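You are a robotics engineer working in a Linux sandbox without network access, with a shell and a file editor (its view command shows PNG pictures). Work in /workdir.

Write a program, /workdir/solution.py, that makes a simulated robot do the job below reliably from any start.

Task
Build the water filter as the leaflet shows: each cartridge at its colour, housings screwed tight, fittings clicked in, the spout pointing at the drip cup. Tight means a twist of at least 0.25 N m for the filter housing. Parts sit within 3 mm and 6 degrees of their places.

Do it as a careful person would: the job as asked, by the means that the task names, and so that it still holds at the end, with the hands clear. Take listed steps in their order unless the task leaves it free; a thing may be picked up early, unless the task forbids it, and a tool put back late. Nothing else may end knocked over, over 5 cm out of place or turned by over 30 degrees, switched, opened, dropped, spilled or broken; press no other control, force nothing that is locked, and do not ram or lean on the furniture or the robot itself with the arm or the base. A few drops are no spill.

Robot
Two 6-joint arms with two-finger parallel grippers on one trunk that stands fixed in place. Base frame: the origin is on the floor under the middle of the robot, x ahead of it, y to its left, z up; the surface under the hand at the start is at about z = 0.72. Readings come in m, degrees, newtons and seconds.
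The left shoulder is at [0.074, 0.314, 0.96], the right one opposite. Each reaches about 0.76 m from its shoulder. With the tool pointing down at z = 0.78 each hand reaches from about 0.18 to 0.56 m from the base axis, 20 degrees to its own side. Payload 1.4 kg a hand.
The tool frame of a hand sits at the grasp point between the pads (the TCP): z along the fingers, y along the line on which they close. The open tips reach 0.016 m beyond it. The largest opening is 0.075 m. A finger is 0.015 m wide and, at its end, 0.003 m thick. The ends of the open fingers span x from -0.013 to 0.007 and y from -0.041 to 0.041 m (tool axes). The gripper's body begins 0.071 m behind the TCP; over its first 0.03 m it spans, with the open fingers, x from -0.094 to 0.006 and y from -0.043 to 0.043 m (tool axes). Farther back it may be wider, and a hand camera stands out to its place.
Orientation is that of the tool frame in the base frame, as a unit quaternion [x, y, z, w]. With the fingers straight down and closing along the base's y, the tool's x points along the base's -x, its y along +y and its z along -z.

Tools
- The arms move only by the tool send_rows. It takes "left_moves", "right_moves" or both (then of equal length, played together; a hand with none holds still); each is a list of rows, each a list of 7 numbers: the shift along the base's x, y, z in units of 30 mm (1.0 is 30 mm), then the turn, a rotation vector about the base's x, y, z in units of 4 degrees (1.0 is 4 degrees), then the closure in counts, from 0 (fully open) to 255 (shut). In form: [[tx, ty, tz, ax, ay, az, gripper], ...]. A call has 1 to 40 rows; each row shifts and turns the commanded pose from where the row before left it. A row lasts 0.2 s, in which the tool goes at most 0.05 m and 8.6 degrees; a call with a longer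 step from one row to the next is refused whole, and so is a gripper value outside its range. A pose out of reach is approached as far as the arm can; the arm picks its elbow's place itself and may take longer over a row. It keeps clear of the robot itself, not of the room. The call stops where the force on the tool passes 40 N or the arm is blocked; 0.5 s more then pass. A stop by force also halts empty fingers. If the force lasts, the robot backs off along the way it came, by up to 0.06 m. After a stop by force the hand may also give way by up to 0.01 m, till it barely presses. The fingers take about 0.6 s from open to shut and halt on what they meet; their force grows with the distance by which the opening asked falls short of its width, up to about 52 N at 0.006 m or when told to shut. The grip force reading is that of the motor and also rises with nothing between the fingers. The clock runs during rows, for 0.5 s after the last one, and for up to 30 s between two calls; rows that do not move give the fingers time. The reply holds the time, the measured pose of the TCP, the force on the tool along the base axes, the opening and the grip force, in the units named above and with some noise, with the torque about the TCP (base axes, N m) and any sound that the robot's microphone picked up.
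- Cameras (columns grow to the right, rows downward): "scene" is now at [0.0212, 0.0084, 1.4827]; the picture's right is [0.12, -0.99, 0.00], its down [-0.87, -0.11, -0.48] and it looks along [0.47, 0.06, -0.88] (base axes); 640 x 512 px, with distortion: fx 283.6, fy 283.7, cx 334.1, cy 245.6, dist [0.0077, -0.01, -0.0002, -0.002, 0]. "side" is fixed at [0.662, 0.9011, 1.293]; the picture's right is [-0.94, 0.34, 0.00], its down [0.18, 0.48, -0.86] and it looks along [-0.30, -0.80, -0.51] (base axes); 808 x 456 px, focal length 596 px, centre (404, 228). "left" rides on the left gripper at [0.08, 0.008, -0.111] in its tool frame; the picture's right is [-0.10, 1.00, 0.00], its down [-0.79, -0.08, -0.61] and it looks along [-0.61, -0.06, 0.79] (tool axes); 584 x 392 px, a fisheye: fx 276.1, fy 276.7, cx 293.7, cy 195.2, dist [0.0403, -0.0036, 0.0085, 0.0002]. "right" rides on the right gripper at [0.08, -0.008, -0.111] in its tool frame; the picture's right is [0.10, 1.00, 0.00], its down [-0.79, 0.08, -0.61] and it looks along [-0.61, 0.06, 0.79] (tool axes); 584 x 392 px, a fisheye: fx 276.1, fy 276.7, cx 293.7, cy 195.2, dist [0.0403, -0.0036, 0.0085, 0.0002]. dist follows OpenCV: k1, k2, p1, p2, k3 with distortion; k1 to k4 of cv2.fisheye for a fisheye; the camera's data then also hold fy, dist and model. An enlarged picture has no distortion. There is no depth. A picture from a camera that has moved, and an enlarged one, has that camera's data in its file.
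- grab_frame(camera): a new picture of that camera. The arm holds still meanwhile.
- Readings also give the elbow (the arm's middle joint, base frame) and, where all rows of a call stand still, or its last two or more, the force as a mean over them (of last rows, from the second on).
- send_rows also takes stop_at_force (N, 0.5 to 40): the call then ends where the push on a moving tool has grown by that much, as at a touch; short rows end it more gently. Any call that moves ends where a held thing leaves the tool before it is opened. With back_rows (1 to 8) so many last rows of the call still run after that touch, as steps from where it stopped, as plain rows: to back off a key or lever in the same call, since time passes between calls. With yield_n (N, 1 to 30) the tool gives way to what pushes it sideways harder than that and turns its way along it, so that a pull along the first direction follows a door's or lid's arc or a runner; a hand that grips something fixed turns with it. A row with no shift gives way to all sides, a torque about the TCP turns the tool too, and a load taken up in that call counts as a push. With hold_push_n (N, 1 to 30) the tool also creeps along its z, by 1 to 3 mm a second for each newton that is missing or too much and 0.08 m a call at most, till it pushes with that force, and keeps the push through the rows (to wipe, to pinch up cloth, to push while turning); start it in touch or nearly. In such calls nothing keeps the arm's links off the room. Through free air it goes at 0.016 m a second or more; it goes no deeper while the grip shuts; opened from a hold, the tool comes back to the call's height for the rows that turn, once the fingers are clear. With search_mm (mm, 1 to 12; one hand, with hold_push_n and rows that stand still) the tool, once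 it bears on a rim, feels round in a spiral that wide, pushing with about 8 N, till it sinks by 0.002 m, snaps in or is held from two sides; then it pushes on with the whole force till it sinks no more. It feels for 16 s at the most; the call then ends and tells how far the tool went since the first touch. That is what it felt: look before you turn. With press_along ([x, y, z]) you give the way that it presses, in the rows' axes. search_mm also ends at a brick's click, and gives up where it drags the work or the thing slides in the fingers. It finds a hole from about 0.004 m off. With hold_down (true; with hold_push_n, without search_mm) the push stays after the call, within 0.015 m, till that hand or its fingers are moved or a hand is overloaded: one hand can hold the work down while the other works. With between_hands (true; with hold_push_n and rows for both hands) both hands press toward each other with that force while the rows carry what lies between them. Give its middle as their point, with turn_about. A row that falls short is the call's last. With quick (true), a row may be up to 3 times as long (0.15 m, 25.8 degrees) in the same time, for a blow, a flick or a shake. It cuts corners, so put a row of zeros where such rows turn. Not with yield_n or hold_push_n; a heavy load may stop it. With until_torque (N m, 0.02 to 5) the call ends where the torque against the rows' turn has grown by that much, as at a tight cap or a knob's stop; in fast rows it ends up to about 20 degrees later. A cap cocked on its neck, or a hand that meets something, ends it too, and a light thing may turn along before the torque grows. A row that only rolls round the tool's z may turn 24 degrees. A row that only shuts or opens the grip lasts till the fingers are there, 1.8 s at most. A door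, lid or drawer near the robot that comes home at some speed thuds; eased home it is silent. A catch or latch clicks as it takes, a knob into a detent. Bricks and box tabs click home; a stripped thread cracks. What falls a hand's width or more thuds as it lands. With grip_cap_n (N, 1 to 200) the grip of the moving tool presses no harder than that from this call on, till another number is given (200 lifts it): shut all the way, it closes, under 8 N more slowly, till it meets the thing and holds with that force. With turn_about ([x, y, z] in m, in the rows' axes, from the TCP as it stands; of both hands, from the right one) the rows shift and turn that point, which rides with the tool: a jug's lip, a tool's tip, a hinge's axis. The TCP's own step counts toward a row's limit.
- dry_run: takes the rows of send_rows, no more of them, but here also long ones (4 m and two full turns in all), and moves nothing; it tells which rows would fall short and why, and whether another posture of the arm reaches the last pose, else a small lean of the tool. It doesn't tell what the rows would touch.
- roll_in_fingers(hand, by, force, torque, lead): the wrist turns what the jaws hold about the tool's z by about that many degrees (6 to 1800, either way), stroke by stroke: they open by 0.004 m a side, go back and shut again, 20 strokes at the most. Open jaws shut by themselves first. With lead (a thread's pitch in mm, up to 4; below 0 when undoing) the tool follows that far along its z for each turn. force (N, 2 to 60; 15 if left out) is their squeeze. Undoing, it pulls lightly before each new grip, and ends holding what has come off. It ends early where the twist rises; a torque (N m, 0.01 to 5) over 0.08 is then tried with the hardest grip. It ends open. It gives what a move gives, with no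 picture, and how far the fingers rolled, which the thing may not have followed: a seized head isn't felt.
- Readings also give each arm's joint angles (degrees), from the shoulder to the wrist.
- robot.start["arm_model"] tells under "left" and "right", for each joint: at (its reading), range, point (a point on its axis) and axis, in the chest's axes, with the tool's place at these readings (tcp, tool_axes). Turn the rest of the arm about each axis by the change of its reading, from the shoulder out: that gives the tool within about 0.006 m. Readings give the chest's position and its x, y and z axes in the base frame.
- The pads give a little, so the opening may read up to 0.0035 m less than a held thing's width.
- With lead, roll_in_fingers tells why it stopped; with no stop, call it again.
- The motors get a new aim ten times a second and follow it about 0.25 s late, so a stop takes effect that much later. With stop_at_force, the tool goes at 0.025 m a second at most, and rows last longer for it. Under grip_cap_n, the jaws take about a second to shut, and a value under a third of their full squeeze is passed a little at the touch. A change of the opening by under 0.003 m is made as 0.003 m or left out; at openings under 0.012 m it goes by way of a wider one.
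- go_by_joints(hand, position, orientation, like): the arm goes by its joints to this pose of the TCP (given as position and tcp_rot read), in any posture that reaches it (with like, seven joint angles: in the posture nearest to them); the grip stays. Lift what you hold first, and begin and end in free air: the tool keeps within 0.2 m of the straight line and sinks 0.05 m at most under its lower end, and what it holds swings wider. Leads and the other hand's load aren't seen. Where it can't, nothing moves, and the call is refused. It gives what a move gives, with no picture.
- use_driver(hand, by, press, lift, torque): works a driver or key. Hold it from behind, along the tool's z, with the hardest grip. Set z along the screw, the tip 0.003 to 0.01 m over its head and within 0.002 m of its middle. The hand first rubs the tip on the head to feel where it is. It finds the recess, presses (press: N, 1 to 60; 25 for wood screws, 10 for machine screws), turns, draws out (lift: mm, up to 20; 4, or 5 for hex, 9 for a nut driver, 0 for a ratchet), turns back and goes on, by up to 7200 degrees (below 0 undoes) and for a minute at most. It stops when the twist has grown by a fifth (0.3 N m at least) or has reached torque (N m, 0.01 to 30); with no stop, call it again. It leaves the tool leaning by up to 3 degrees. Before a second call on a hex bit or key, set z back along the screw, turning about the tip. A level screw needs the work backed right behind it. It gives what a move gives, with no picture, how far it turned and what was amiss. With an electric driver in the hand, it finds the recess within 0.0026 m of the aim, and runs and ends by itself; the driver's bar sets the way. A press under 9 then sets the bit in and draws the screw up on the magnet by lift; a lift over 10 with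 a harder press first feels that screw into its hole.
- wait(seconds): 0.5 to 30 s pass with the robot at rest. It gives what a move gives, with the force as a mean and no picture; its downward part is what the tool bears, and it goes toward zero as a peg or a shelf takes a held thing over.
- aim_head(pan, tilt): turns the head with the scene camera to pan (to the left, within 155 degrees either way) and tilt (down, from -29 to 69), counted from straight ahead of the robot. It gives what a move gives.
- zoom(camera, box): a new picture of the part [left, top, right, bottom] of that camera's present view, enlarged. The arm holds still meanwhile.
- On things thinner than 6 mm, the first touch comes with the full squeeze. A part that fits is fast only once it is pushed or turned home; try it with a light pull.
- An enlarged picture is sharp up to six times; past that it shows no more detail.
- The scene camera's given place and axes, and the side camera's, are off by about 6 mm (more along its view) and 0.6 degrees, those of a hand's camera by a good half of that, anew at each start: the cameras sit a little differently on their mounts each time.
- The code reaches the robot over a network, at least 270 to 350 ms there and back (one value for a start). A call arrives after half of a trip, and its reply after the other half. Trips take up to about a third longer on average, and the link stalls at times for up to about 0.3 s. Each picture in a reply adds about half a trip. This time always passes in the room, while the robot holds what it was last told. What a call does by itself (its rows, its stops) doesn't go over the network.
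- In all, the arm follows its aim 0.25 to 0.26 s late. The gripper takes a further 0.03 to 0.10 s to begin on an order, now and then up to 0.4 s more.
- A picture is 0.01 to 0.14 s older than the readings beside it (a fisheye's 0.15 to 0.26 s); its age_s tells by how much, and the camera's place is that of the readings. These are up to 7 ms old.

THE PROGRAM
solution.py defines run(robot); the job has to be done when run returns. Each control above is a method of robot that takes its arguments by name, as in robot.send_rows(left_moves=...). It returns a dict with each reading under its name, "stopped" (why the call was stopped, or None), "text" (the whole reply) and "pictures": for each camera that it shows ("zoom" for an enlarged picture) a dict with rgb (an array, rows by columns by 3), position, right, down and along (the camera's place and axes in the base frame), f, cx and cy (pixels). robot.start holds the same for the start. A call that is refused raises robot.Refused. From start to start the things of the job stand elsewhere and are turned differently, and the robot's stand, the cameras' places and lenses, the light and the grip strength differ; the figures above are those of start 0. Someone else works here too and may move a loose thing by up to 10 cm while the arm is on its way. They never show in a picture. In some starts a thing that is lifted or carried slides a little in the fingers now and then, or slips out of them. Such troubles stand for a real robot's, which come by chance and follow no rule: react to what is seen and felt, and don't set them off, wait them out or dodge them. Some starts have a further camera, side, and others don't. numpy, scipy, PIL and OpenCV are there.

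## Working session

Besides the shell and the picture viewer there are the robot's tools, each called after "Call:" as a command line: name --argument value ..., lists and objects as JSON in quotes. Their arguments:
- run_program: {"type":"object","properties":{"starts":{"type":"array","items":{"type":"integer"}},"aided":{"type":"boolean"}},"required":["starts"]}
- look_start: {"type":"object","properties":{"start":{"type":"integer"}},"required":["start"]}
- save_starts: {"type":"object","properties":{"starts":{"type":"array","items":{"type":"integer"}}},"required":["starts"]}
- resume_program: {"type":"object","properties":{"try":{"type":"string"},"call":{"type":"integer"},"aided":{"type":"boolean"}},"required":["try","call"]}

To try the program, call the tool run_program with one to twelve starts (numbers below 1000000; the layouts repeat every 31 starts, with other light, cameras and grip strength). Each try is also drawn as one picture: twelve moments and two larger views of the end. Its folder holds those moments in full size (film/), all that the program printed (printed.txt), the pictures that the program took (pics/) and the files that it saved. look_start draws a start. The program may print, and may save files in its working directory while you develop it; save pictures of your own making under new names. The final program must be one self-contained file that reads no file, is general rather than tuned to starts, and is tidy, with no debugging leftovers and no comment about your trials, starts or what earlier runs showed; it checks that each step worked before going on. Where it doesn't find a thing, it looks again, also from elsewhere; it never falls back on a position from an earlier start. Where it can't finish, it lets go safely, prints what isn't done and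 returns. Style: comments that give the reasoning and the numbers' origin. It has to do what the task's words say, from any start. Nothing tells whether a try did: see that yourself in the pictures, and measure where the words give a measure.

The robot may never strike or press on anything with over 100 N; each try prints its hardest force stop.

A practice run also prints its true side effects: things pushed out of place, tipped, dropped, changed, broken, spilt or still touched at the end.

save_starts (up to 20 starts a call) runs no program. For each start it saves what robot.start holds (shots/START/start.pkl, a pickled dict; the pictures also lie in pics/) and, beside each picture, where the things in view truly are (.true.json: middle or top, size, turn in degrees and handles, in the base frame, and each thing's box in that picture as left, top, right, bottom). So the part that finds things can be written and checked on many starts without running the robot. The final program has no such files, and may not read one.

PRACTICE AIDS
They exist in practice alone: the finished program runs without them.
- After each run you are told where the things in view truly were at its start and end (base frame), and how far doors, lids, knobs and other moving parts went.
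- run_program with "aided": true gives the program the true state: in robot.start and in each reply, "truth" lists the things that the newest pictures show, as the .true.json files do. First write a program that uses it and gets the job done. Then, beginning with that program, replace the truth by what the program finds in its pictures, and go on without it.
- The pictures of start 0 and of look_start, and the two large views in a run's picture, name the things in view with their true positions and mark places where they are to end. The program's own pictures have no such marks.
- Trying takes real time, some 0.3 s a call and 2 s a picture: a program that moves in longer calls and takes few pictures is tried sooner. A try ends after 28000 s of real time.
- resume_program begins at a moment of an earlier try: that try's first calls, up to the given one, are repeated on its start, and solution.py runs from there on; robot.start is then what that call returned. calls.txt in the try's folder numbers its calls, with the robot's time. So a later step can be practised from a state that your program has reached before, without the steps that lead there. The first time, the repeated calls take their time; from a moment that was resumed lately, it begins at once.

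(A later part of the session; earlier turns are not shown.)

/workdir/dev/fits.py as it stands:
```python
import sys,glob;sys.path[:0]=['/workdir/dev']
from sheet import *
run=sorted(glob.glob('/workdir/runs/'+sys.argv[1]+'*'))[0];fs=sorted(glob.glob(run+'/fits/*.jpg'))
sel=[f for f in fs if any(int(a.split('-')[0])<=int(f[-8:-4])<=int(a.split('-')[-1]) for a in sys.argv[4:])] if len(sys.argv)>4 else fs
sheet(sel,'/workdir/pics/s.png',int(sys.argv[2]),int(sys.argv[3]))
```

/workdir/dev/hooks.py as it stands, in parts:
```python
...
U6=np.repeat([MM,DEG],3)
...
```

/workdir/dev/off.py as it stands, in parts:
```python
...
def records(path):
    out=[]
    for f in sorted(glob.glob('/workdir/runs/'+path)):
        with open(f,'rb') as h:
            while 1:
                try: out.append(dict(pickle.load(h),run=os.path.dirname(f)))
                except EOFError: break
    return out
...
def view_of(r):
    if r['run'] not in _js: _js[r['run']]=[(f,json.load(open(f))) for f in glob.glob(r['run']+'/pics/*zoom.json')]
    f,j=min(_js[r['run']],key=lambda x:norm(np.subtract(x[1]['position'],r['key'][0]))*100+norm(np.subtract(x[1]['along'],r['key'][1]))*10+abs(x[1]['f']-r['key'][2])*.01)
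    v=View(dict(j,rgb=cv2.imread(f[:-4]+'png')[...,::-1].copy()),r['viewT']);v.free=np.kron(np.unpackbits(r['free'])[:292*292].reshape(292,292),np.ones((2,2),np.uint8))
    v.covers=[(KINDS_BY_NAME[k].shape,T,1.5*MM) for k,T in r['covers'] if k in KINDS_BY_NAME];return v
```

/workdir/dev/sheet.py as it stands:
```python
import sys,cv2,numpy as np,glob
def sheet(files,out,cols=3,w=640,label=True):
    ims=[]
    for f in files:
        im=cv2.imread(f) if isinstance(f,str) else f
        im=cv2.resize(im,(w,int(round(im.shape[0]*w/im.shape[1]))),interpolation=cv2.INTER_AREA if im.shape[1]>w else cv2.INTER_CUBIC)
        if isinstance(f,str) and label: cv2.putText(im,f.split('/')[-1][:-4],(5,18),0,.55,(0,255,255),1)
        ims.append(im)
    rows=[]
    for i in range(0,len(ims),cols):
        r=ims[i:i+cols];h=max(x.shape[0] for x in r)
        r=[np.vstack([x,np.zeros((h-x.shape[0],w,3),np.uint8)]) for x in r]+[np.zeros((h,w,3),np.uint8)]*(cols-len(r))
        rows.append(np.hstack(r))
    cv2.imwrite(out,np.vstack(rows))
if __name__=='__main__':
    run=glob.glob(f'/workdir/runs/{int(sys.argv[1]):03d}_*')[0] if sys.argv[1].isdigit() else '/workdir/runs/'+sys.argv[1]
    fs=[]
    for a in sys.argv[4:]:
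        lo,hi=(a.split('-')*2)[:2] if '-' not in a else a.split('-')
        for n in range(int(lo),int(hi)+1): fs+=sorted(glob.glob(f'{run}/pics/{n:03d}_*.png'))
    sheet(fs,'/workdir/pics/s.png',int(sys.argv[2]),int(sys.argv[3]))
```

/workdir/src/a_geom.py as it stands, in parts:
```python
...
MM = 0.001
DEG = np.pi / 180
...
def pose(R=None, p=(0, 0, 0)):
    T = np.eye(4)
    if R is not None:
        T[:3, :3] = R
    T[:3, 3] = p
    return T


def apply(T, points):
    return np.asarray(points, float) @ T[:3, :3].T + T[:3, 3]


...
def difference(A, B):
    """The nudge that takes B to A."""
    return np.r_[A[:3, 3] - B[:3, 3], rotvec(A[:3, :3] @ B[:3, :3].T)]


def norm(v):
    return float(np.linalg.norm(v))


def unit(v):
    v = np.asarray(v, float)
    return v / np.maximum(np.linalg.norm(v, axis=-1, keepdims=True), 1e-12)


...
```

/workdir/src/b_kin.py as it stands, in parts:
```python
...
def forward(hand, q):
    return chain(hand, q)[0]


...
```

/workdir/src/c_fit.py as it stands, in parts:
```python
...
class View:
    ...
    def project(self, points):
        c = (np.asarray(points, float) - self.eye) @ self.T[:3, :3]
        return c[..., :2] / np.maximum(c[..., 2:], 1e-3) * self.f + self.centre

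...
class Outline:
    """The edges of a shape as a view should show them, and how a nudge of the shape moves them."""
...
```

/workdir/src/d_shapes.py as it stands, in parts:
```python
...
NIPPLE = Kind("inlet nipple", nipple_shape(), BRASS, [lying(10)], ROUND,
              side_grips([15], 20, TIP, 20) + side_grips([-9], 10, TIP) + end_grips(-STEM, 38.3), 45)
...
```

```bash
cd /workdir && cat > /tmp/t1.py <<'E'
import sys;sys.path.insert(0,'/workdir/dev')
from off import *
M=records('033_start0/moves.pkl')
for m in M:
    if m['hand']=='right' and m['call']<470 and (m['who']=='shake' and m['call']>225 or m['stop']):
        d=difference(forward('right',m['aim']),forward('right',m['q']))/U6
        print(m['call'],m['who'][:6],(m['held'] or '-')[:4],'q',(m['q']/DEG).round(0),'lead',((m['aim']-m['q'])/DEG).round(1),d.round(1), 'STOP' if m['stop'] else '')
E
python3 /tmp/t1.py | sed 's/  */ /g'; sed -n 1,96p src/b_kin.py | grep -n -E "LOW|HIGH|def " 
```

```text
226 shake sedi q [ 52. 58. -30. 6. -32. 17.] lead [ 0.1 -0.5 -0.2 -0.2 -0.2 -0.1] [ 0.7 1.6 7.8 0.6 -0.7 -0.1] 
228 shake sedi q [ 53. 59. -27. 3. -33. 18.] lead [-0.1 0.1 -1.7 1.1 0.3 -0.2] [ 2.6 2.7 6.9 0.3 -0.2 0.3] 
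230 shake sedi q [ 53. 62. -29. 3. -32. 18.] lead [-0. -0.6 -0.1 0.1 0.4 -0.1] [ 0.6 2.2 7.5 0.6 -0.3 0.4] 
232 shake - q [ 53. 57. -35. 14. -32. 18.] lead [-0.2 0. -0.3 -0. 0.2 -0.3] [ 1.8 -0.1 1.8 0.1 -0.2 0.1] 
261 shake - q [ 4. 23. 55. -23. -22. 23.] lead [-0.1 -0.2 -0.3 0.3 0.2 -0.1] [ 2.2 0.1 1.8 0.2 -0.2 0.1] 
262 shake - q [ 4. 29. 55. -29. -22. 23.] lead [ 0. -0.1 -0.3 0. 0.1 0. ] [ 2.9 0.7 1.6 0.1 -0.4 0.1] 
263 shake - q [ 4. 29. 55. -29. -22. 23.] lead [ 0. -0.1 -0.2 -0.1 0.1 -0.1] [ 2.6 0.5 1.3 0.1 -0.4 0.1] 
265 shake spac q [ 4. 19. 54. -18. -22. 23.] lead [ 0.1 -0.2 -0.3 0.4 -0.1 -0. ] [ 1.2 0.2 1.4 -0.1 -0.1 0. ] 
270 shake spac q [ 41. 45. -24. 27. -4. 1.] lead [-0.1 -0.2 -0.4 0.3 0.2 -0.1] [ 1.1 -0.2 3.6 0.2 -0.2 0.1] 
272 shake spac q [ 41. 45. -21. 24. -4. 0.] lead [ 0.1 0.4 -0.9 0.3 0.1 -0. ] [ 1.4 2.5 1.8 0.2 -0.2 0.1] 
274 shake spac q [ 41. 50. -30. 32. -3. 1.] lead [-0.1 0.2 -0.6 0.4 0.3 -0.1] [0.5 0.8 1.4 0.2 0.1 0.2] 
276 shake - q [ 41. 49. -36. 40. -3. 1.] lead [-0. 0.3 -1. 0.4 0.2 -0. ] [ 1.3 1.5 3.1 0.3 -0.2 0.1] 
282 shake - q [ -2. 21. 47. 21. -31. 84.] lead [ 0. -0.4 -0.1 0.1 0. -0.1] [ 1.7 0.1 1.9 0. -0.4 0.1] 
283 shake - q [ -2. 26. 48. 15. -31. 84.] lead [ 0.3 -0.1 -0.2 0. -0.2 0.3] [ 2.1 0.8 0.9 -0.2 -0.4 0.1] 
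285 shake spac q [ -2. 17. 47. 25. -31. 84.] lead [-0.1 0.1 -0.4 -0.1 0.1 -0.2] [ 2.9 -0.4 0.6 0.1 -0.3 0.1] 
290 shake spac q [ 33. 40. -20. 39. 1. -6.] lead [-0. 0. -0.6 0.3 0.1 0.1] [ 1.2 0.9 3.2 0.3 -0.2 -0. ] 
292 shake spac q [ 33. 41. -17. 35. 1. -6.] lead [-0.1 0.2 -0.5 0.3 0.2 0.1] [ 0.8 0.7 0.7 0.2 0.1 -0. ] 
294 shake spac q [ 33. 42. -18. 36. 1. -6.] lead [ 0. 0. -0.4 0.2 0.1 -0.2] [ 0.8 1.1 2.1 0.2 -0.2 0.2] 
296 shake - q [ 33. 40. -24. 43. 1. -6.] lead [-0.2 0.1 -0.6 0.4 0.2 -0.1] [ 1.6 -0.9 1.9 0.1 -0. -0.1] 
341 shake - q [ 26. 50. -37. 59. 36. -65.] lead [-0.1 0.2 -1.4 0.9 0.1 -0.2] [ 2.2 -0.1 5. 0.2 -0.4 0.1] 
343 shake - q [ 26. 50. -30. 52. 36. -66.] lead [-0.2 0.5 -1.2 0.7 0.2 -0.2] [ 2.2 -0.1 1. 0.2 -0. 0.1] 
350 shake - q [ 26. 50. -29. 51. 36. -66.] lead [-0.1 0.4 -1.6 0.7 0.1 -0.1] [ 3.4 1.2 4.4 0.3 -0.4 0. ] 
357 shake - q [ 26. 50. -30. 51. 36. -66.] lead [-0. 0.6 -0.7 0.6 0.1 -0.1] [-0.1 -0.1 -2.3 -0.1 0.4 0.1] 
367 shake - q [ 26. 50. -29. 50. 36. -66.] lead [-0. 0.5 -1.4 0.9 0. -0.2] [ 2. 0.8 2. 0. -0.1 0.1] 
374 shake - q [ 26. 50. -29. 50. 36. -65.] lead [-0.1 0.3 -1. 0.8 0.1 -0.4] [ 1.6 -0.1 2. 0.1 -0.1 0.2] 
381 shake - q [ 26. 50. -28. 49. 36. -66.] lead [-0.2 0.5 -1.8 0.9 0.2 -0.1] [ 4.2 0.5 4.8 0.3 -0.4 -0.1] 
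388 shake - q [ 26. 50. -29. 50. 36. -66.] lead [ 0. 0.2 -0.7 0.5 0.1 -0.2] [ 0.6 0.8 1.1 0.1 -0.1 0.2] 
390 follow - q [ 27. 44. -16. 35. 32. -51.] lead [0. 0. 0. 0. 0. 0.] [0. 0. 0. 0. 0. 0.] STOP
395 shake - q [ 26. 51. -31. 51. 36. -66.] lead [-0.1 -0.7 0.9 -0.8 0. 0.6] [ 0.4 -0.6 2.4 0.3 -0.2 -0.5] 
400 follow - q [ 26. 50. -29. 50. 36. -65.] lead [0. 0. 0. 0. 0. 0.] [0. 0. 0. 0. 0. 0.] STOP
405 shake - q [ 26. 51. -31. 52. 36. -66.] lead [-0. -0.4 0.9 -1.1 0.1 0.2] [ 0.4 0.5 -0.2 0.4 -0.3 -0.2] 
417 follow - q [ 39. 50. -31. 48. -43. 58.] lead [0. 0. 0. 0. 0. 0.] [0. 0. 0. 0. 0. 0.] STOP
418 relax - q [ 39. 50. -31. 49. -43. 57.] lead [0. 0. 0. 0. 0. 0.] [0. 0. 0. 0. 0. 0.] STOP
422 shake - q [ 26. 50. -28. 50. 36. -66.] lead [-0.1 -0.5 -0.1 0.1 0. 0. ] [ 1.6 -0.6 5.3 0.2 -0.5 -0.1] 
429 follow - q [ 26. 48. -24. 45. 35. -61.] lead [0. 0. 0. 0. 0. 0.] [0. 0. 0. 0. 0. 0.] STOP
434 shake - q [ 26. 50. -30. 51. 37. -67.] lead [-0. -0.9 1.6 -1.7 -0.1 0.9] [ 0.4 -0.3 1. 0.3 -0.3 -0.8] 
439 follow - q [ 26. 48. -24. 45. 35. -61.] lead [0. 0. 0. 0. 0. 0.] [0. 0. 0. 0. 0. 0.] STOP
444 shake - q [ 26. 50. -29. 51. 37. -66.] lead [-0.1 -0.3 0.7 -1. 0. 0.6] [ 1. 0.1 -0.2 0.3 -0.1 -0.5] 
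449 follow - q [ 26. 48. -26. 47. 36. -63.] lead [0. 0. 0. 0. 0. 0.] [0. 0. 0. 0. 0. 0.] STOP
454 shake - q [ 26. 50. -29. 51. 37. -67.] lead [-0.1 -0.4 0.6 -0.9 0.1 0.7] [ 1. 0.2 1.2 0.3 -0.2 -0.6] 
459 follow - q [ 26. 49. -26. 48. 36. -64.] lead [0. 0. 0. 0. 0. 0.] [0. 0. 0. 0. 0. 0.] STOP
464 shake - q [ 26. 50. -30. 51. 36. -67.] lead [-0.2 -0.4 1. -1.2 0.3 0.6] [ 0.7 -0.6 -0.5 0.4 0. -0.6] 
13:LOW = np.array([-140, -88, -58, -88, -82, -118]) * DEG
14:HIGH = np.array([140, 118, 85, 88, 82, 118]) * DEG
17:def waist(hand):
21:def spin(axis, angle):
33:def poses(R, p):
40:def chain(hand, q):
53:def forward(hand, q):
57:def backward(hand, T):
75:def jacobian(hand, q, point):
82:def weight_torques(hand, q):
94:def attitude(bearing, lean, roll=0.0):
```

```bash
cd /workdir && cat > n <<'E'
#!/bin/bash
# n RUN FROM TO [exclude-regex]
awk -F'[# ]' -v a=$2 -v b=$3 '$2>=a && $2<=b' runs/$1/notes.txt | grep -v -E " (${4:-zzzz}) " | sed -E 's/; the commanded pose.*//; s/\(the readings.*//; s/ [0-9]+s / /; s/  +/ /g; s/\[ /[/g; s/([0-9]\.[0-9])[0-9]([] ])/\1\2/g; s/-0\. /0 /g; s/ 0\. / 0 /g' | cut -c1-150
E
chmod +x n; ./n 033_start0 76 168 'land|base'; echo; grep -E "CHECKPOINT|TROUBLE" runs/033_start13/notes.txt | cut -c1-110
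```

```text
#76 find ceramic cartridge 0.7 [0.5 0.3 0.7] [-0.0 0 1. ]
#76 find ceramic cartridge 0.2 [0.5 0.3 0.7] [0.5 0.8 0.0]
#76 find ceramic cartridge 0.2 [0.3 0.1 0.7] [-0.1 0.9 -0.0]
#76 find ceramic cartridge 0.2 [0.3 0.1 0.7] [-0.2 0.9 -0.0]
#76 find ceramic cartridge 0.2 [0.3 0.0 0.7] [-0.1 0.9 0.0]
#76 find ceramic cartridge 0.2 [0.3 0.0 0.7] [0.1 -0.9 0 ]
#76 find ceramic cartridge 0.2 [0.3 0.0 0.7] [-0.1 0.9 -0.0]
#76 find ceramic cartridge 0.3 [0.3 0.1 0.7] [-0.1 0.9 0 ]
#76 find ceramic cartridge 0.1 [0.3 0.0 0.7] [-0.0 0 1. ]
#76 find ceramic cartridge 0.1 [0.3 0.0 0.7] [-0.0 -0.0 1. ]
#76 find ceramic cartridge 0.7 [0.5 0.3 0.7] [-0.0 0 1. ]
#76 find ceramic cartridge 0.2 [0.3 0.0 0.7] [0.1 -0.9 -0.0]
#76 find ceramic cartridge 0.2 [0.3 0.0 0.7] [-0.1 0.9 0.0]
#76 find ceramic cartridge 0.7 [0.5 0.3 0.7] [-0.0 0 1. ]
#76 find ceramic cartridge 0.2 [0.3 0.0 0.7] [0.1 -0.9 -0.0]
#76 find ceramic cartridge 0.7 [0.5 0.3 0.7] [-0.0 0 1. ]
#76 find ceramic cartridge 0.7 [0.5 0.3 0.7] [-0.0 0 1. ]
#76 find ceramic cartridge 0.3 [0.5 0.3 0.7] [0.9 0.1 -0.0]
#76 find ceramic cartridge 0.7 [0.5 0.3 0.7] [-0.0 0 1. ]
#76 find ceramic cartridge 0.7 [0.5 0.3 0.7] [-0.0 0 1. ]
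#76 find carbon cartridge 0.2 [0.6 0.5 0.7] [-0.9 -0.2 0.0]
#76 find carbon cartridge 0.8 [0.4 0.2 0.7] [-0.0 -0.0 1. ]
#76 find carbon cartridge 0.2 [0.5 0.3 0.7] [0.4 0.9 -0.0]
#76 find carbon cartridge 0.0 [0.7 -0.2 0.7] [0.8 -0.4 0.0]
#76 find carbon cartridge 0.1 [0.2 -0.1 0.7] [-0.0 0.0 1. ]
#76 find carbon cartridge 0.2 [0.2 -0.1 0.7] [-0.0 -0.0 1. ]
#76 find carbon cartridge 0.2 [0.2 -0.1 0.7] [0.0 -0.0 1. ]
#76 find carbon cartridge 0.2 [0.2 -0.1 0.7] [0.1 0 0.9]
#76 find carbon cartridge 0.2 [0.7 -0.1 0.7] [1. 0 -0.0]
#76 find carbon cartridge 0.1 [0.2 -0.1 0.7] [0.0 -0.0 1. ]
#76 find carbon cartridge 0.8 [0.4 0.2 0.7] [-0.0 -0.0 1. ]
#76 find carbon cartridge 0.1 [0.6 0.2 0.7] [0.9 0.3 0 ]
#76 find carbon cartridge 0.8 [0.4 0.2 0.7] [-0.0 -0.0 1. ]
#76 find carbon cartridge 0.3 [0.5 0.2 0.7] [0.9 0.4 -0.0]
#76 find carbon cartridge 0.1 [0.1 0.1 0.7] [-0.0 0 1. ]
#76 find carbon cartridge 0.8 [0.4 0.2 0.7] [-0.0 -0.0 1. ]
#76 find carbon cartridge 0.3 [0.4 0.2 0.7] [0.9 -0.1 0.0]
#76 find carbon cartridge 0.0 [0.4 0.5 0.7] [-0.0 0.0 1. ]
#76 find carbon cartridge -0.0 [0.5 0.5 0.7] [0.7 0.6 -0.0]
#76 find carbon cartridge 0.8 [0.4 0.2 0.7] [-0.0 -0.0 1. ]
#76 find carbon cartridge 0.8 [0.4 0.2 0.7] [-0.0 -0.0 1. ]
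#76 find carbon cartridge 0.2 [0.7 0.5 0.7] [-0.0 1. 0.0]
#76 find carbon cartridge 0.8 [0.4 0.2 0.7] [-0.0 -0.0 1. ]
#76 find sediment cartridge 0.2 [0.6 0.4 0.7] [0.5 0.8 -0.1]
#76 find sediment cartridge 0.8 [0.2 0.2 0.7] [-0.0 0 1. ]
#76 find sediment cartridge 0.1 [0.3 0.2 0.7] [0.0 1. 0 ]
#76 find sediment cartridge 0.8 [0.2 0.2 0.7] [-0.0 0 1. ]
#76 find sediment cartridge 0.2 [0.3 0.2 0.7] [0.2 0.9 0.0]
#76 find sediment cartridge 0.8 [0.2 0.2 0.7] [-0.0 0 1. ]
#76 find sediment cartridge 0.8 [0.2 0.2 0.7] [-0.0 0 1. ]
#76 find sediment cartridge 0.8 [0.2 0.2 0.7] [-0.0 0 1. ]
#76 find sediment cartridge 0.1 [0.3 0.3 0.7] [-0.0 -0.0 1. ]
#76 find housing 0.2 [0.6 0.4 0.7] [-0.0 0.0 1. ]
#76 find housing 0.5 [0.6 0.3 0.7] [0.9 -0.4 -0.0]
#76 find housing 0.8 [0.4 0.3 0.7] [-0.0 -0.0 1. ]
#76 find housing 0.9 [0.3 0.3 0.7] [-0.0 -0.0 1. ]
#76 find housing 0.3 [0.3 0.4 0.7] [0.2 0.9 0.0]
#76 find housing 0.0 [0.5 -0.2 0.7] [-0.0 -1. -0.0]
#76 find housing 0.1 [0.6 -0.2 0.7] [0.7 0.6 0.0]
#76 find housing 0.7 [0.6 0.4 0.7] [1. -0.0 -0.0]
#76 find housing 0.8 [0.4 0.3 0.7] [-0.0 -0.0 1. ]
#76 find housing 0.5 [0.5 0.4 0.7] [-1. 0.0 0.0]
#76 find housing 0.8 [0.4 0.3 0.7] [-0.0 -0.0 1. ]
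#76 find housing 0.3 [0.4 0.3 0.7] [0.7 0.6 0 ]
#76 find housing 0.3 [0.4 0.3 0.7] [-0.0 -0.0 1. ]
#76 find housing 0.3 [0.4 0.3 0.7] [0.9 0.1 -0.0]
#76 find housing 0.7 [0.6 0.4 0.7] [1. -0.0 -0.0]
#76 find housing 0.8 [0.4 0.3 0.7] [-0.0 -0.0 1. ]
#76 find housing 0.7 [0.6 0.4 0.7] [1. -0.0 -0.0]
#76 find housing 0.8 [0.4 0.3 0.7] [-0.0 -0.0 1. ]
#76 find housing 0.7 [0.6 0.4 0.7] [1. -0.0 -0.0]
#76 find block 0.7 [0.4 -0.2 0.7] [0. 0 1.]
#76 find block 0.9 [0.4 -0.2 0.7] [0. 0 1.]
#76 find seal ring 0.9 [0.3 0.1 0.7] [0.0 0 1. ]
#76 find seal ring 0.9 [0.3 0.0 0.7] [0.0 0 1. ]
#76 find seal ring 0.9 [0.3 -0.0 0.7] [0. 0 1.]
#76 find drip cup 0.1 [0.6 0.5 0.7] [-0.0 0.0 1. ]
#76 find drip cup 0.8 [0.2 -0.1 0.7] [-0.0 0 1. ]
#76 find drip cup 0.1 [0.2 0.4 0.7] [0. 0.0 1. ]
#76 find drip cup 0.8 [0.2 -0.1 0.7] [-0.0 0.0 1. ]
#76 find drip cup 0.2 [0.7 -0.1 0.7] [-0.0 0.0 1. ]
#76 find drip cup 0.1 [0.7 -0.1 0.7] [-0.0 0.0 1. ]
#76 find drip cup 0.8 [0.2 -0.1 0.7] [-0.0 0 1. ]
#76 find drip cup 0.8 [0.2 -0.1 0.7] [-0.0 0 1. ]
#76 find drip cup 0.1 [0.7 0.2 0.7] [0.0 0.0 1. ]
#76 find drip cup 0.8 [0.2 -0.1 0.7] [0.0 -0.0 1. ]
#76 find drip cup -0.0 [0.5 0.5 0.7] [0.0 0.0 1. ]
#76 find drip cup 0.2 [0.7 0.5 0.7] [-0.0 -0.0 1. ]
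#76 find spacer disc 0.9 [0.5 -0.1 0.7] [0.0 -0.0 1. ]
#76 find spacer disc 0.9 [0.4 -0.3 0.7] [0.0 -0.0 1. ]
#76 find spacer disc 0.9 [0.3 -0.3 0.7] [0.0 0 1. ]
#76 find drip grid 0.9 [0.2 0.4 0.7] [-0.0 0 1. ]
#76 find knob 0.9 [0.5 -0.2 0.7] [-0.2 -0.9 0.0]
#76 find inlet nipple 0.7 [0.6 -0.1 0.7] [1. -0.0 -0.0]
#76 find inlet nipple 0.8 [0.6 -0.1 0.7] [1. -0.0 -0.0]
#76 find inlet nipple 0.8 [0.6 -0.1 0.7] [1. -0.0 -0.0]
#76 find inlet nipple 0.4 [0.3 0.5 0.7] [-0.6 0.7 -0.0]
#76 find inlet nipple 0.4 [0.3 0.5 0.7] [-0.8 0.5 0.0]
#76 among spout 0.9 [0.4 -0.2 0.7] 89.7 [(0.92, 90), (0.78, 96), (0.89, 87), (0.81, 83), (0.79, 101), (0.81, 77), (0.76, 104), (0.66, -139)]
#76 among table 0.7 [0.2 -0.4 0.7] 0.4 [(0.79, 0), (0.72, 0), (0.59, 1), (0.64, 1), (0.44, 0), (0.62, 0), (0.64, 0), (0.49, 0)]
#76 among leaflet 0.9 [0.5 0.0 0.7] 0.6 [(0.91, 1), (0.97, 1), (0.74, 2), (0.88, -1), (0.85, -1), (0.87, 1), (0.59, 2), (0.96, 1)]
#76 among rack 0.7 [0.3 0.0 0.7] 99.4 [(0.72, 99), (0.48, 100), (0.72, 99), (0.72, 99), (0.31, 99), (0.47, 100), (0.37, 99), (0.21, 106)]
#76 CHECKPOINT order_seats cpu 65
#76 CHECKPOINT install seal ring -88 cpu 65
#76 PLAN seal ring 0.6 left 13 2 True [0.5 0.1 0.7]
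#79 loose sup 0.9 n 119 sh 0.8 [1.4 -0.4 0.0 0.2 0 0 ] 1.0
#83 grip 3.0 21.9 [-0.2 -0.4 0.9 0.0 0.2 0.2]
#85 held sup 0.9 n 110 sh 0.8 [-5.2 -2.2 -0.3 -0.8 0.2 0.2]
#88 held sup 0.9 n 106 sh 0.7 [0.4 -0.2 -0.4 0.0 0.1 -0.0]
#91 held sup 0.9 n 105 sh 0.7 [-0.1 -0.0 0.1 0.0 0.4 -0.0]
#92 at [1.7 0.1 12.7]
#95 seated seal ring 0.9 45 [0.9 0.3 -0.2] [0.2 0.8] -0.0
#95 CHECKPOINT install seal ring 88 cpu 67
#95 PLAN seal ring 0.7 left 9 1 True [0.5 0 0.7]
#98 loose sup 1.0 n 108 sh 0.8 [2.5 -1.7 0.7 0.0 0.5 0 ] 1.0
#101 grip 3.0 21.2 [0.1 -0.2 0.2 0.0 0.2 -0.1]
#103 held sup 1.0 n 86 sh 0.6 [4.7 0.2 -0.5 -1.4 -3.4 -0.3 ]
#106 held sup 1.0 n 85 sh 0.6 [-0.0 -0.2 -0.5 -0.5 1.0 -0.0]
#111 held sup 1.0 n 86 sh 0.6 [-0.0 0.1 -0.0 0.4 -0.0 -0.0]
#112 at [-1.3 -0.0 17.1]
#115 seated seal ring 0.8 105 [0.7 0.5 8.5] [-4.2 14.7] 0.53
#117 seated seal ring 0.9 114 [0.2 0.9 8.7] [-11.9 -8.9] -0.97
#119 seated seal ring 0.9 114 [0.5 0.3 9.4] [-10.8 -9.3] -0.92
#119 TROUBLE advance it does not sit as it should
#127 seated seal ring 0.9 90 [-0.4 1.2 9.5] [-10.9 -8.6] -0.86
#129 seated seal ring 0.9 113 [-0.1 1.0 8.2] [-11.0 -8.3] -0.83
#131 seated seal ring 0.9 114 [0.0 0.4 8.5] [-10.9 -7.6] -0.76
#131 TROUBLE advance it does not sit as it should
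#138 seated seal ring 0.9 45 [-0.0 1.1 -0.0] [-0.3 0.5] 0.0
#138 CHECKPOINT install seal ring 0 cpu 69
#138 PLAN seal ring 0.6 left 12 1 True [0.5 0.0 0.7]
#141 loose sup 1.0 n 108 sh 0.7 [4.0 -1.2 -0.0 0.1 -0.1 0 ] 1.0
#144 grip 4.2 22.9 [0.9 -0.5 -0.0 -0.1 0 0.0]
#146 held sup 0.9 n 100 sh 0.7 [0.4 -1.0 0.6 0.1 -0.0 0.0]
#148 held sup 0.9 n 98 sh 0.7 [0.1 -0.1 -0.1 -0.1 -0.1 -0.0]
#153 held sup 1.0 n 98 sh 0.7 [0.0 -0.0 0.1 0 -0.1 0 ]
#154 at [1.2 0.1 14.3]
#157 seated seal ring 0.9 94 [0.3 -0.0 9.4] [7.2 10.6] -0.69
#159 seated seal ring 0.9 112 [0.6 0.0 8.5] [6.8 9.8] -0.6
#161 seated seal ring 0.8 91 [-0.7 1.2 8.8] [7.5 10.1] -0.69
#161 TROUBLE advance it does not sit as it should
#168 seated seal ring 0.9 45 [-1.4 0.7 -0.0] [-0.4 0.5] 0.0
#168 CHECKPOINT install ceramic cartridge 88 cpu 71
#168 PLAN ceramic cartridge 1.2 left 30 30 True [0.5 -0.0 0.7]

#0 0s CHECKPOINT wake cpu 0
#6 7s CHECKPOINT learn_arms cpu 0
#39 74s CHECKPOINT take_stock cpu 3
#76 111s CHECKPOINT order_seats cpu 59
#76 111s CHECKPOINT install seal ring 88 cpu 59
#95 185s CHECKPOINT install seal ring -88 cpu 60
#113 229s CHECKPOINT install seal ring 0 cpu 61
#135 281s TROUBLE advance it does not sit as it should
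#152 320s CHECKPOINT install ceramic cartridge 88 cpu 63
#175 373s CHECKPOINT install carbon cartridge 0 cpu 65
#183 400s TROUBLE advance something is in the fingers' way
#205 457s CHECKPOINT install sediment cartridge -88 cpu 67
#228 514s CHECKPOINT install spacer disc -88 cpu 68
#251 568s CHECKPOINT install spacer disc 0 cpu 69
#270 610s CHECKPOINT install spacer disc 88 cpu 70
#291 656s CHECKPOINT install housing 88 cpu 72
#295 668s TROUBLE advance it is not where it was
#347 802s CHECKPOINT screw housing 88 cpu 79
#1849 3613s CHECKPOINT install housing 0 cpu 104
#1853 3623s TROUBLE advance it is not where it was
#1901 3739s CHECKPOINT screw housing 0 cpu 109
#1989 3969s CHECKPOINT install housing -88 cpu 111
#2037 4090s CHECKPOINT screw housing -88 cpu 115
#2092 4246s CHECKPOINT install drip cup -37 cpu 116
#2121 4315s TROUBLE advance it does not sit as it should
#2149 4382s CHECKPOINT install drip grid -37 cpu 119
#2170 4431s CHECKPOINT install inlet nipple -112 cpu 120
#2226 4570s TROUBLE advance it does not sit as it should
#2253 4638s TROUBLE advance the pose is out of reach
#2282 4712s TROUBLE advance the pose is out of reach
#2297 4752s TROUBLE advance the pose is out of reach
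#2298 4752s TROUBLE advance no room to put it down
#2299 4752s TROUBLE advance no room to put it down
#2300 4752s TROUBLE advance no room to put it down
#2301 4752s TROUBLE advance no room to put it down
#2302 4752s TROUBLE advance no room to put it down
#2302 4752s CHECKPOINT <lambda> cpu 133
#2303 4752s TROUBLE <lambda> no room to put it down
#2304 4752s TROUBLE <lambda> no room to put it down
#2305 4752s TROUBLE <lambda> no room to put it down
#2306 4752s TROUBLE <lambda> no room to put it down
#2307 4752s TROUBLE <lambda> no room to put it down
#2308 4752s TROUBLE <lambda> no room to put it down
#2309 4752s TROUBLE <lambda> no room to put it down
#2310 4752s TROUBLE <lambda> no room to put it down
#2311 4752s TROUBLE <lambda> no room to put it down
```

```bash
cd /workdir && cat > n <<'E'
#!/bin/bash
# n RUN FROM TO [exclude-regex]
awk -F'[# ]' -v a=$2 -v b=$3 '$2>=a && $2<=b' runs/$1/notes.txt | grep -v -E " (find|among|${4:-zzzz}) " | python3 -c "
import sys,re
for l in sys.stdin:
    l=re.sub(r'; the commanded pose.*|\(the readings.*','',l.rstrip());l=re.sub(r' \d+s ',' ',l,1)
    l=re.sub(r'\[[^\]]*\]',lambda m:'['+' '.join(('%.1f'%float(x)).replace('.0','').replace('-0','0') if abs(float(x))<.05 or abs(float(x))>=.95 and '.0' in '%.1f'%float(x) and 0 else ('%.1f'%float(x)).removesuffix('.0') for x in m[0][1:-1].split())+']' if re.fullmatch(r'[\[\]\d. e+-]*',m[0]) and 'PLAN' not in l else m[0],l)
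    print(re.sub(r' sh [\d.]+','',l).replace(' sup ',' ')[:140])
"
E
./n 033_start0 3328 3604 'land'
```

```text
#3328 base 0.78 n 148 [0.1 0.3 0.6 0 0 0.1]
#3328 seated housing 0.78 141 [0.5 -0.1 -1.6] [-3.9 2.3] 0.08
#3328 CHECKPOINT install drip cup -37 cpu 140
#3328 PLAN drip cup 0.8 left 24 1 True [0.43 0.12 0.73]
#3332 loose 0.91 n 164 [1.4 -0.4 -0.4 0.1 -0.1 0.1] 0.32
#3332 TROUBLE advance it is not where it was
#3337 PLAN drip cup 0.91 left 24 1 True [0.43 0.12 0.73]
#3341 loose 0.93 n 164 [-0.7 -1.1 -0.8 0.1 -0.2 0.5] 0.39
#3346 grip 2.6 12.5 [-0.8 0.4 1.2 0.2 -0.2 -0.1]
#3348 held 0.96 n 113 [-0.1 1.8 0.1 0.3 -0.1 -0.2]
#3351 held 0.84 n 112 [-0.2 -0.4 0.1 -0.1 0.1 -0.1]
#3351 base 0.84 n 110 [-0.1 0.1 0.2 -0.1 0 -0.1]
#3355 held 0.78 n 111 [-0.1 -0.5 -0.1 0.1 0.1 0]
#3355 base 0.87 n 136 [-0.4 -0.1 -0.1 0 0 -0.1]
#3356 at [1.7 3.7 2.1] [-0.5 -1] [2.7 0.3 1.3]
#3357 held 0.98 n 97 [1.2 0.5 0.6 0.1 -2.6 0.2]
#3357 at [0.9 4.7 2.8] [0.3 -3.5] [2.7 0.3 1.3]
#3360 base 0.94 n 215 [-0.4 -0.5 -0.1 0 0 0]
#3360 seated drip cup 0.9 162 [1.9 4.8 2.1] [0.3 -6.2] -0.43
#3362 base 0.83 n 213 [0.5 0.3 0.2 0.1 0.1 0]
#3362 seated drip cup 0.83 151 [-0.2 6.9 1.4] [2.8 -11.8] 0.58
#3364 base 0.87 n 232 [0.2 0.7 -0.7 -0.2 -0.2 0.1]
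#3364 seated drip cup 0.8 159 [1.6 3.9 1.6] [0.4 -5.2] -0.58
#3364 TROUBLE advance it does not sit as it should
#3364 PLAN drip cup 1.03 right 13 1 True [0.43 0.12 0.73]
#3369 loose 0.90 n 146 [1.4 -0.1 2 -0.6 -0.5 -0.1] 0.46
#3376 TROUBLE advance something is in the fingers' way
#3377 PLAN drip cup 1.42 left 20 0 True [0.43 0.12 0.73]
#3382 loose 0.78 n 169 [-1.3 1.9 -0.3 1.8 3.9 0.4] 0.57
#3386 grip 2.9 23.5 [-0.1 -0.5 -0.5 0.1 0.2 -0.1]
#3388 held 0.87 n 119 [-0.5 -0.3 -1.3 -0.3 1.1 -0.6]
#3390 held 0.78 n 124 [-0.3 0.2 0.6 0.3 1 -0.1]
#3390 base 0.80 n 138 [-0.4 -0.4 0.5 0.1 0.1 -0.2]
#3395 held 0.73 n 128 [0.6 4 0 -1.8 2.7 -0.7]
#3395 base 0.89 n 132 [0.3 0.1 0.4 0 0 0]
#3396 at [1.7 4.1 8.9] [-0.2 -1] [-3.3 2.4 4.3]
#3396 at [1.7 4.1 8.9] [-0.2 -1] [-3.3 2.4 4.3]
#3398 held 0.75 n 126 [0.1 -0.3 -0.4 0.9 -0.3 0.3]
#3398 base 0.81 n 133 [0.3 0.4 -0.2 0 0 0]
#3400 at [2.6 4.1 7.7] [-0.1 -0.9] [-3.8 2.5 3.6]
#3400 at [2.6 4.1 7.7] [-0.1 -0.9] [-3.8 2.5 3.6]
#3402 held 0.74 n 127 [0 -0.6 -0.4 -0.5 0.3 0.3]
#3402 base 0.82 n 126 [0 0.1 0.3 0 -0.1 0]
#3405 at [2.9 4.5 7.2] [-0.3 -1] [0.2 0.4 4.1]
#3405 at [2.9 4.5 7.2] [-0.3 -1] [0.2 0.4 4.1]
#3407 held 0.78 n 128 [-0.1 0.2 0.4 -1.6 0.4 -0.7]
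#3407 base 0.80 n 133 [0 -0.4 -0.4 0 0 0]
#3409 at [1.4 3.7 8.2] [-0.1 -0.8] [-5.3 3.2 4.7]
#3409 at [1.4 3.7 8.2] [-0.1 -0.8] [-5.3 3.2 4.7]
#3411 held 0.83 n 121 [-1.1 -4.3 -0.3 0.2 -0.2 0.1]
#3411 base 0.81 n 135 [-0.1 0.3 -0.1 0.1 0.1 0.1]
#3413 at [0 -0.4 3] [0.2 0.3] [0.2 -0.7 2.4]
#3413 at [0 -0.4 3] [0.2 0.3] [0.2 -0.7 2.4]
#3414 TROUBLE advance it does not go in
#3415 held 0.74 n 129 [0.5 4.2 1.9 -2.4 -0.9 -0.1]
#3419 held 0.88 n 116 [3.9 -1.1 -3.2 3.1 1.7 1.1]
#3424 loose 0.84 n 137 [-0.5 0.6 0.1 0.9 0.5 0.2] 0.72
#3424 PLAN drip cup 1.48 left 22 0 True [0.43 0.12 0.73]
#3427 loose 0.88 n 152 [0.7 -0.5 0 0.1 0.1 -0.2] 0.75
#3431 grip 2.2 25.0 [0.5 0.6 0.5 -0.1 0.1 -0.3]
#3433 held 0.94 n 121 [0.4 0.7 -0.2 0 0.1 -0.4]
#3436 held 0.81 n 120 [-0.1 -0.4 -0.2 -0.1 0.1 0.1]
#3436 base 0.82 n 163 [-0.8 -0.1 -0.2 -0.1 0 0.1]
#3438 held 0.88 n 120 [-0.1 -0.1 -0.1 0.1 0.1 -0.1]
#3438 base 0.89 n 187 [0.2 -0.3 0.2 -0.1 0.1 -0.1]
#3439 at [1.8 1 -0.4] [0.1 -0.7] [-5.1 2 0.9]
#3440 held 0.83 n 121 [-0.1 -0.5 -0.3 -0.1 0.7 -0.2]
#3440 at [2.3 1.1 -0.7] [-0.2 0] [-5.1 2 0.9]
#3443 base 0.91 n 164 [0.6 0.5 0.3 0 0.1 0.1]
#3443 seated drip cup 0.7 151 [-0.2 0.4 2] [0.1 -0.4] 0.22
#3443 CHECKPOINT install drip grid -37 cpu 149
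#3443 PLAN drip grid 2.52 left 9 0 True [0.43 0.12 0.74]
#3446 loose 0.81 n 178 [1.8 -0.1 -0.5 2.5 -0.4 -0.1] 0.5
#3452 grip 17.3 18.7 [0.4 1.6 0.2 -0.3 -0.2 0.2]
#3454 held 0.65 n 125 [0.3 1.2 0.8 2.5 0 0.1]
#3456 held 0.80 n 123 [0.2 -0.1 0.3 -0.1 -0.2 -0.1]
#3456 base 0.71 n 121 [-0.2 -0.9 -0.4 0.2 -0.1 -0.1]
#3461 held 0.86 n 121 [0 -0.1 0.4 -0.4 0.1 0]
#3461 base 0.78 n 116 [0.3 -0.8 0.2 -0.1 -0.1 -0.1]
#3462 at [2.9 2.1 13.6] [-1.1 -0.7] [0.2 0.6 1.8]
#3462 at [2.9 2.1 13.6] [-1.1 -0.7] [0.2 0.6 1.8]
#3464 held 0.87 n 122 [0.1 0.2 -0.5 0.2 -0.3 -0.2]
#3464 base 0.78 n 108 [-0.3 0.6 0 0 0 0.1]
#3467 at [0.6 0.3 7.9] [0 -0.2] [-0.1 -0.4 -0.4]
#3468 held 0.92 n 134 [-0.2 -0.3 0.8 -0.8 0.7 0.3]
#3468 at [0.9 0.2 8.7] [-1 0.2] [-0.1 -0.4 -0.4]
#3472 base 0.81 n 104 [0.2 0.4 -0.3 0 0.1 0]
#3472 seated drip grid 0.91 162 [2.1 0.2 1.9] [-2.4 0.6] -0.13
#3472 CHECKPOINT install inlet nipple -112 cpu 151
#3472 stops inlet nipple 132 6.96 124 133
#3472 PLAN inlet nipple 2.91 right 35 35 False [0.4  0.27 0.73]
#3477 loose 0.81 n 84 [-0.5 -0.8 1.3 0.1 1 -1.8] 0.76
#3482 REPLY stopped in row 8 (right hand): the force on the tool passed its limit at 40 N 
#3482 TROUBLE advance stopped in row 8 (right hand): the force on the tool passed its limit at 40 N 
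#3483 stops inlet nipple 132 8.15 132 133
#3483 PLAN inlet nipple 3.17 right 37 5 False [ 0.27 -0.32  0.73]
#3487 loose 0.84 n 93 [0.7 0.5 0.8 0 0.2 0.7] 0.86
#3493 grip 51.0 40.7 [1.5 -1.2 1.5 -0.2 -0.6 -0.1]
#3495 held 0.97 n 73 [1.7 1 2.1 0.1 -1 0.2]
#3495 TROUBLE advance no free way
#3496 held 0.96 n 74 [0.1 0.4 -0.1 0 -0.1 -0.2]
#3499 held 0.95 n 74 [0 0 -0.1 -0.4 -0.1 -0.2]
#3504 loose 0.98 n 93 [0.3 -0.8 0.5 0.2 0 0.4] 1.0
#3504 stops inlet nipple 132 6.23 33 133
#3504 PLAN inlet nipple 0.74 right 37 6 False [ 0.25 -0.32  0.73]
#3507 loose 0.86 n 91 [-0.5 0.2 0.6 0.2 0 -0.1] 1.0
#3510 grip 51.0 40.8 [0.1 -0.3 -0.9 -0.2 -0.1 0.2]
#3512 held 0.97 n 73 [0.5 -0.2 -0.5 -0.7 0 -0.1]
#3515 held 0.97 n 73 [-0.1 0.3 -0.5 0.1 -0.2 -0.5]
#3520 loose 0.92 n 92 [0.6 -0.3 -0.3 0 0.4 0.5] 1.0
#3520 PLAN inlet nipple 2.17 right 12 7 True [0.45 0.19 0.75]
#3523 loose 0.83 n 92 [-0.4 0.3 1 -0.1 0.6 0] 1.0
#3526 grip 18.9 40.6 [0.5 0.2 0.9 0 -0.2 -0.1]
#3528 held 0.87 n 69 [0 0.1 0.9 -0.1 1.1 -0.1]
#3528 TROUBLE advance no free way
#3529 held 0.90 n 69 [0 0 0 0 -0.2 0.1]
#3531 held 0.87 n 69 [0 0 0 0 0.1 0.3]
#3536 loose 0.83 n 92 [-0.1 0.3 0.7 0.1 0.5 -0.2] 1.0
#3536 PLAN inlet nipple 2.95 right 11 7 True [0.45 0.19 0.75]
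#3539 loose 0.84 n 92 [0.2 0.5 1.1 0.1 0.6 0] 1.0
#3542 grip 18.9 40.7 [0.7 -0.4 0.6 0 -0.1 -0.1]
#3544 held 0.92 n 71 [0.2 -0.3 0.8 0.2 1.1 0]
#3548 held 0.97 n 69 [0.1 0.1 0.1 0 0 0]
#3548 base 0.93 n 86 [-0.6 0.1 0.3 0.1 -0.4 -0.2]
#3552 held 0.96 n 69 [0.1 0.1 0 0.1 -0.2 0]
#3552 base 0.90 n 86 [-0.1 0.5 0.4 0 0 -0.1]
#3553 at [0 0 5.8] [-0.3 0.1] [-0.3 0.7 0.8]
#3554 held 0.96 n 54 [0.3 0.2 0 0.5 -0.9 0]
#3554 at [0.2 -0.2 5.9] [-1 0.8] [-0.3 0.7 0.8]
#3556 push 8 [-0.5 -1.4 6]  None
#3557 push 14 [-3.3 -2.4 14]  None
#3558 REPLY stopped in row 9 (right hand): the arm was blocked
#3558 push 20 [1.1 0.7 0.7] snap stopped in row 9 (right hand): the arm was blocked
#3562 base 1.00 n 54 [-0.6 -0.1 -0.2 -0.1 0.2 -0.2]
#3562 seated inlet nipple 1.0 53 [2.6 -2.7 -1] [0.2 -0.6] 0.0
#3566 base 0.80 n 142 [0.5 -0.1 1.2 0.1 0.2 0.5]
#3566 seated inlet nipple 0.76 50 [1.2 -2.2 -6.7] [-5.7 1.1] 0.05
#3568 base 0.86 n 99 [0 -0.3 -1.6 0 -0.2 0]
#3568 seated inlet nipple 0.89 73 [3 -3.9 -4.4] [0.7 -1.4] 0.01
#3568 TROUBLE advance it does not sit as it should
#3568 PLAN inlet nipple 0.6 left 9 24 True [0.45 0.19 0.75]
#3571 loose 0.86 n 73 [-4 -2 3.6 0.3 -1.5 0] 1.0
#3578 TROUBLE advance something is in the fingers' way
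#3579 PLAN inlet nipple 0.58 left 9 26 True [0.45 0.19 0.75]
#3582 loose 0.89 n 72 [1.6 -1.2 -0.3 0.2 0.2 0] 1.0
#3589 TROUBLE advance something is in the fingers' way
#3590 PLAN inlet nipple 0.59 left 10 24 True [0.45 0.19 0.75]
#3593 loose 0.93 n 67 [-0.9 0.4 0.8 -0.7 -0.2 0] 1.0
#3599 grip 18.9 40.5 [0.8 -1 0.1 0.1 0.2 -0.1]
#3601 held 0.70 n 71 [-0.6 0.6 -0.7 0 -1.6 0]
#3604 held 0.64 n 72 [2.5 -2.6 -0.9 -3 -4.9 0.4]
#3604 base 0.29 n 62 [-2.7 -4.8 1.7 0.5 0.3 -5.5]
#3604 TROUBLE advance the base is not where it was<string>:4: DeprecationWarning: 'count' is passed as positional argument
```

```bash
cd /workdir && sed -i 's/'"'"' '"'"',l,1)/'"'"' '"'"',l,count=1)/' n; ./n 033_start13 2170 2232 'land'; python3 dev/fits.py 033_start0 3 420 3554 3562 3566 3568 3571 3593
```

```text
#2170 base 0.83 n 193 [-0.8 -1.1 -0.3 0 0 -0.2]
#2170 seated drip grid 0.96 114 [1.3 2.1 -0.1] [0.7 0.4] 0.01
#2170 CHECKPOINT install inlet nipple -112 cpu 120
#2170 stops inlet nipple 132 4.76 81 133
#2170 PLAN inlet nipple 0.67 right 36 0 False [ 0.54 -0.41  0.73]
#2175 loose 0.90 n 93 [-0.3 1.4 -0.3 -0.1 -0.5 -0.3] 0.87
#2181 grip 51.0 39.1 [-0.4 0.3 -0.1 -0.2 0.1 0.2]
#2183 held 0.95 n 73 [-0.2 1.8 -1.9 0 0.1 0.1]
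#2186 held 0.96 n 74 [-0.5 0.1 0.7 0.7 0.1 0.6]
#2193 loose 0.84 n 92 [-1.1 -0.5 0 -0.1 0 -0.2] 0.87
#2193 PLAN inlet nipple 1.1 right 12 1 True [0.36 0.07 0.75]
#2196 loose 0.95 n 92 [0.1 -0.8 -0.6 0.1 0 0.1] 0.83
#2201 grip 18.8 40.0 [-0.3 -1.5 -1.7 -0.5 -0.3 -0.1]
#2203 held 0.89 n 66 [-0.8 0.7 0.1 -0.4 -0.1 0.1]
#2207 held 0.87 n 68 [0.3 1.1 -2.3 -0.8 0.3 0]
#2207 base 0.89 n 88 [0.2 0.9 -1.1 0.2 0.1 0.5]
#2212 held 0.85 n 68 [0 -0.2 0 0.1 -0.1 0]
#2212 base 0.87 n 77 [0.6 0.2 0 -0.1 -0.1 0.1]
#2213 at [1.6 -0.1 6.5] [0.1 0.3] [1 0 -0.5]
#2214 held 0.91 n 53 [0.2 0.7 0.2 2.4 -0.7 0]
#2214 at [2.3 -0.4 6.7] [-2.2 1.4] [1 0 -0.5]
#2216 push 8 [-0.1 -0.3 5.7]  None
#2217 push 14 [-2.4 -4.3 15]  None
#2218 REPLY None {"right joints allow a turn about the tool's z of": [130.0, -70.0], 'heard': 'snap'}
#2218 push 20 [-4.4 -4.6 17] snap None
#2222 base 0.97 n 58 [-1 0.7 0 0.1 0.4 -0.1]
#2222 seated inlet nipple 1.0 53 [4.7 -2.4 -1.1] [0.8 -0.4] 0.0
#2224 base 0.80 n 96 [-0.5 -2.1 0.8 -0.1 -0.1 -0.3]
#2224 seated inlet nipple 0.85 75 [4.7 -2.9 -6.3] [1.8 -0.7] 0.01
#2226 base 0.90 n 77 [0.7 1.2 0 0 -0.1 0.1]
#2226 seated inlet nipple 0.92 73 [4.2 -2.4 -4.1] [1.4 -0.8] 0.01
#2226 TROUBLE advance it does not sit as it should
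#2226 PLAN inlet nipple 0.47 right 10 30 True [0.36 0.07 0.75]
#2229 loose 1.00 n 61 [-0.4 -3.4 3.3 0.9 0.1 -0.1] 1.0
```

View /workdir/pics/s.png

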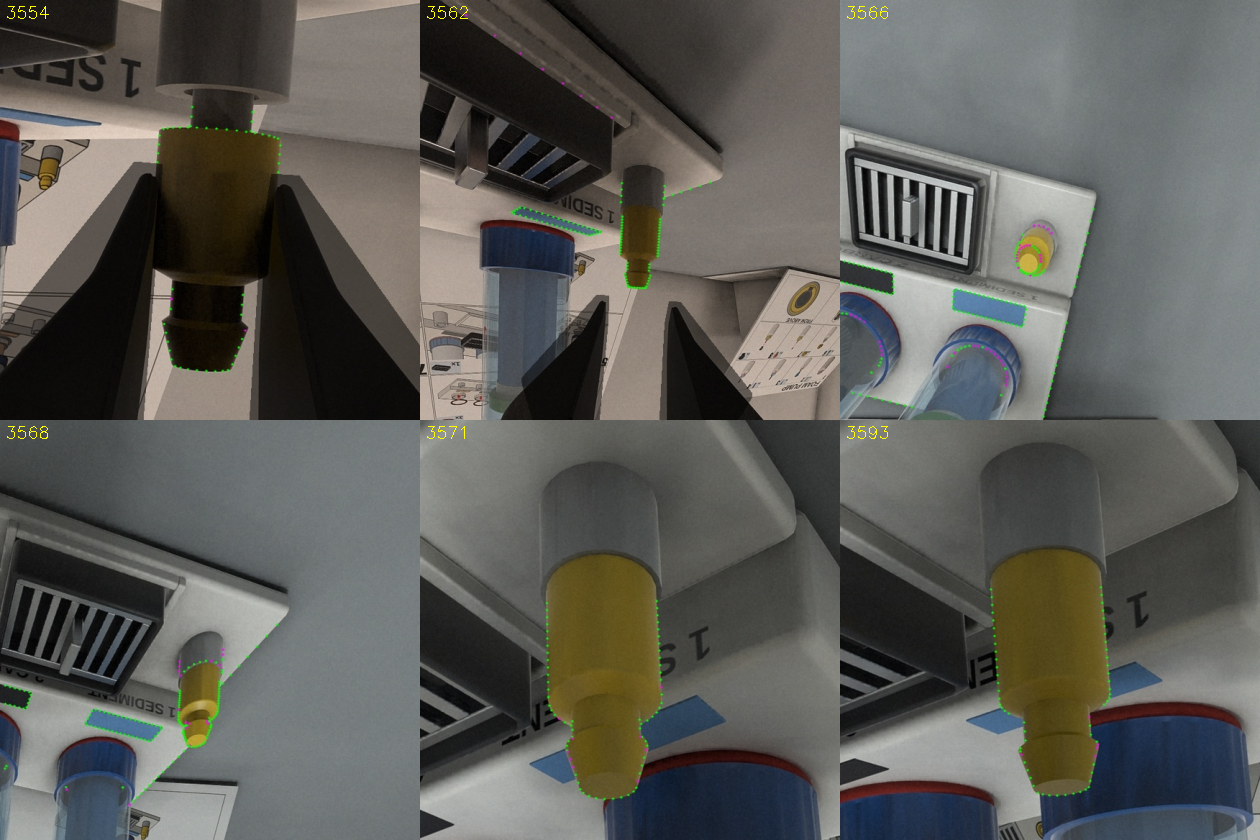

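```bash
cd /workdir && sed -i 's/re.sub(r. \\d+s .,. .,l,1)/re.sub(r" \\d+s "," ",l,count=1)/' n; cat > /tmp/t2.py <<'E'
import sys;sys.path.insert(0,'/workdir/dev')
from off import *
tiles=[]
for run,calls in (('033_start0',(3562,3566,3568)),('033_start13',(2222,2224,2226))):
  for r in records(run+'/fits.pkl'):
    if r['call'] in calls and r['kind']=='inlet nipple':
        v=view_of(r);im=v.rgb[...,::-1].copy()
        for T,c in ((r['T0'],(255,0,0)),(r['T'],(0,0,255))):
            o=Outline(v,NIPPLE.shape,T,most=1000)
            u0=v.project(T[None,:3,3])[0]
            s=4
            if c==(255,0,0):
                mid=v.project(apply(T,Z*.008)[None])[0];h=int(v.f*0.04/norm(v.eye-T[:3,3]));x0,y0=(mid-h).astype(int)
                big=cv2.warpAffine(im,np.array([[200/h,0,-x0*200/h],[0,200/h,-y0*200/h]]),(400,400),flags=cv2.INTER_CUBIC)
            for u in o.pixels: cv2.circle(big,tuple(((u-[x0,y0])*200/h).astype(int).tolist()),1,c,-1)
        print(r['call'],(r['T'][:3,3]-r['T0'][:3,3])/MM,unit(r['T0'][:3,3]-v.eye),norm(r['T0'][:3,3]-v.eye))
        tiles.append(big)
cv2.imwrite('/workdir/pics/s.png',np.vstack([np.hstack(tiles[:3]),np.hstack(tiles[3:6])]))
E
python3 /tmp/t2.py
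```

```text
3562 [ 3.31  1.82 -1.02] [ 0.83  0.45 -0.33] 0.152764259047538
3566 [ 2.4   0.63 -6.65] [ 0.2  -0.13 -0.97] 0.315142445217328
3568 [ 4.55  1.89 -4.4 ] [ 0.69  0.27 -0.68] 0.2973969714699033
2222 [ 1.68  5.03 -1.08] [ 0.32  0.9  -0.3 ] 0.15754622249281458
2224 [ 2.19  5.06 -6.33] [ 0.25  0.6  -0.76] 0.2846764997505741
2226 [ 1.83  4.52 -4.13] [ 0.28  0.69 -0.67] 0.2962610825594401
```

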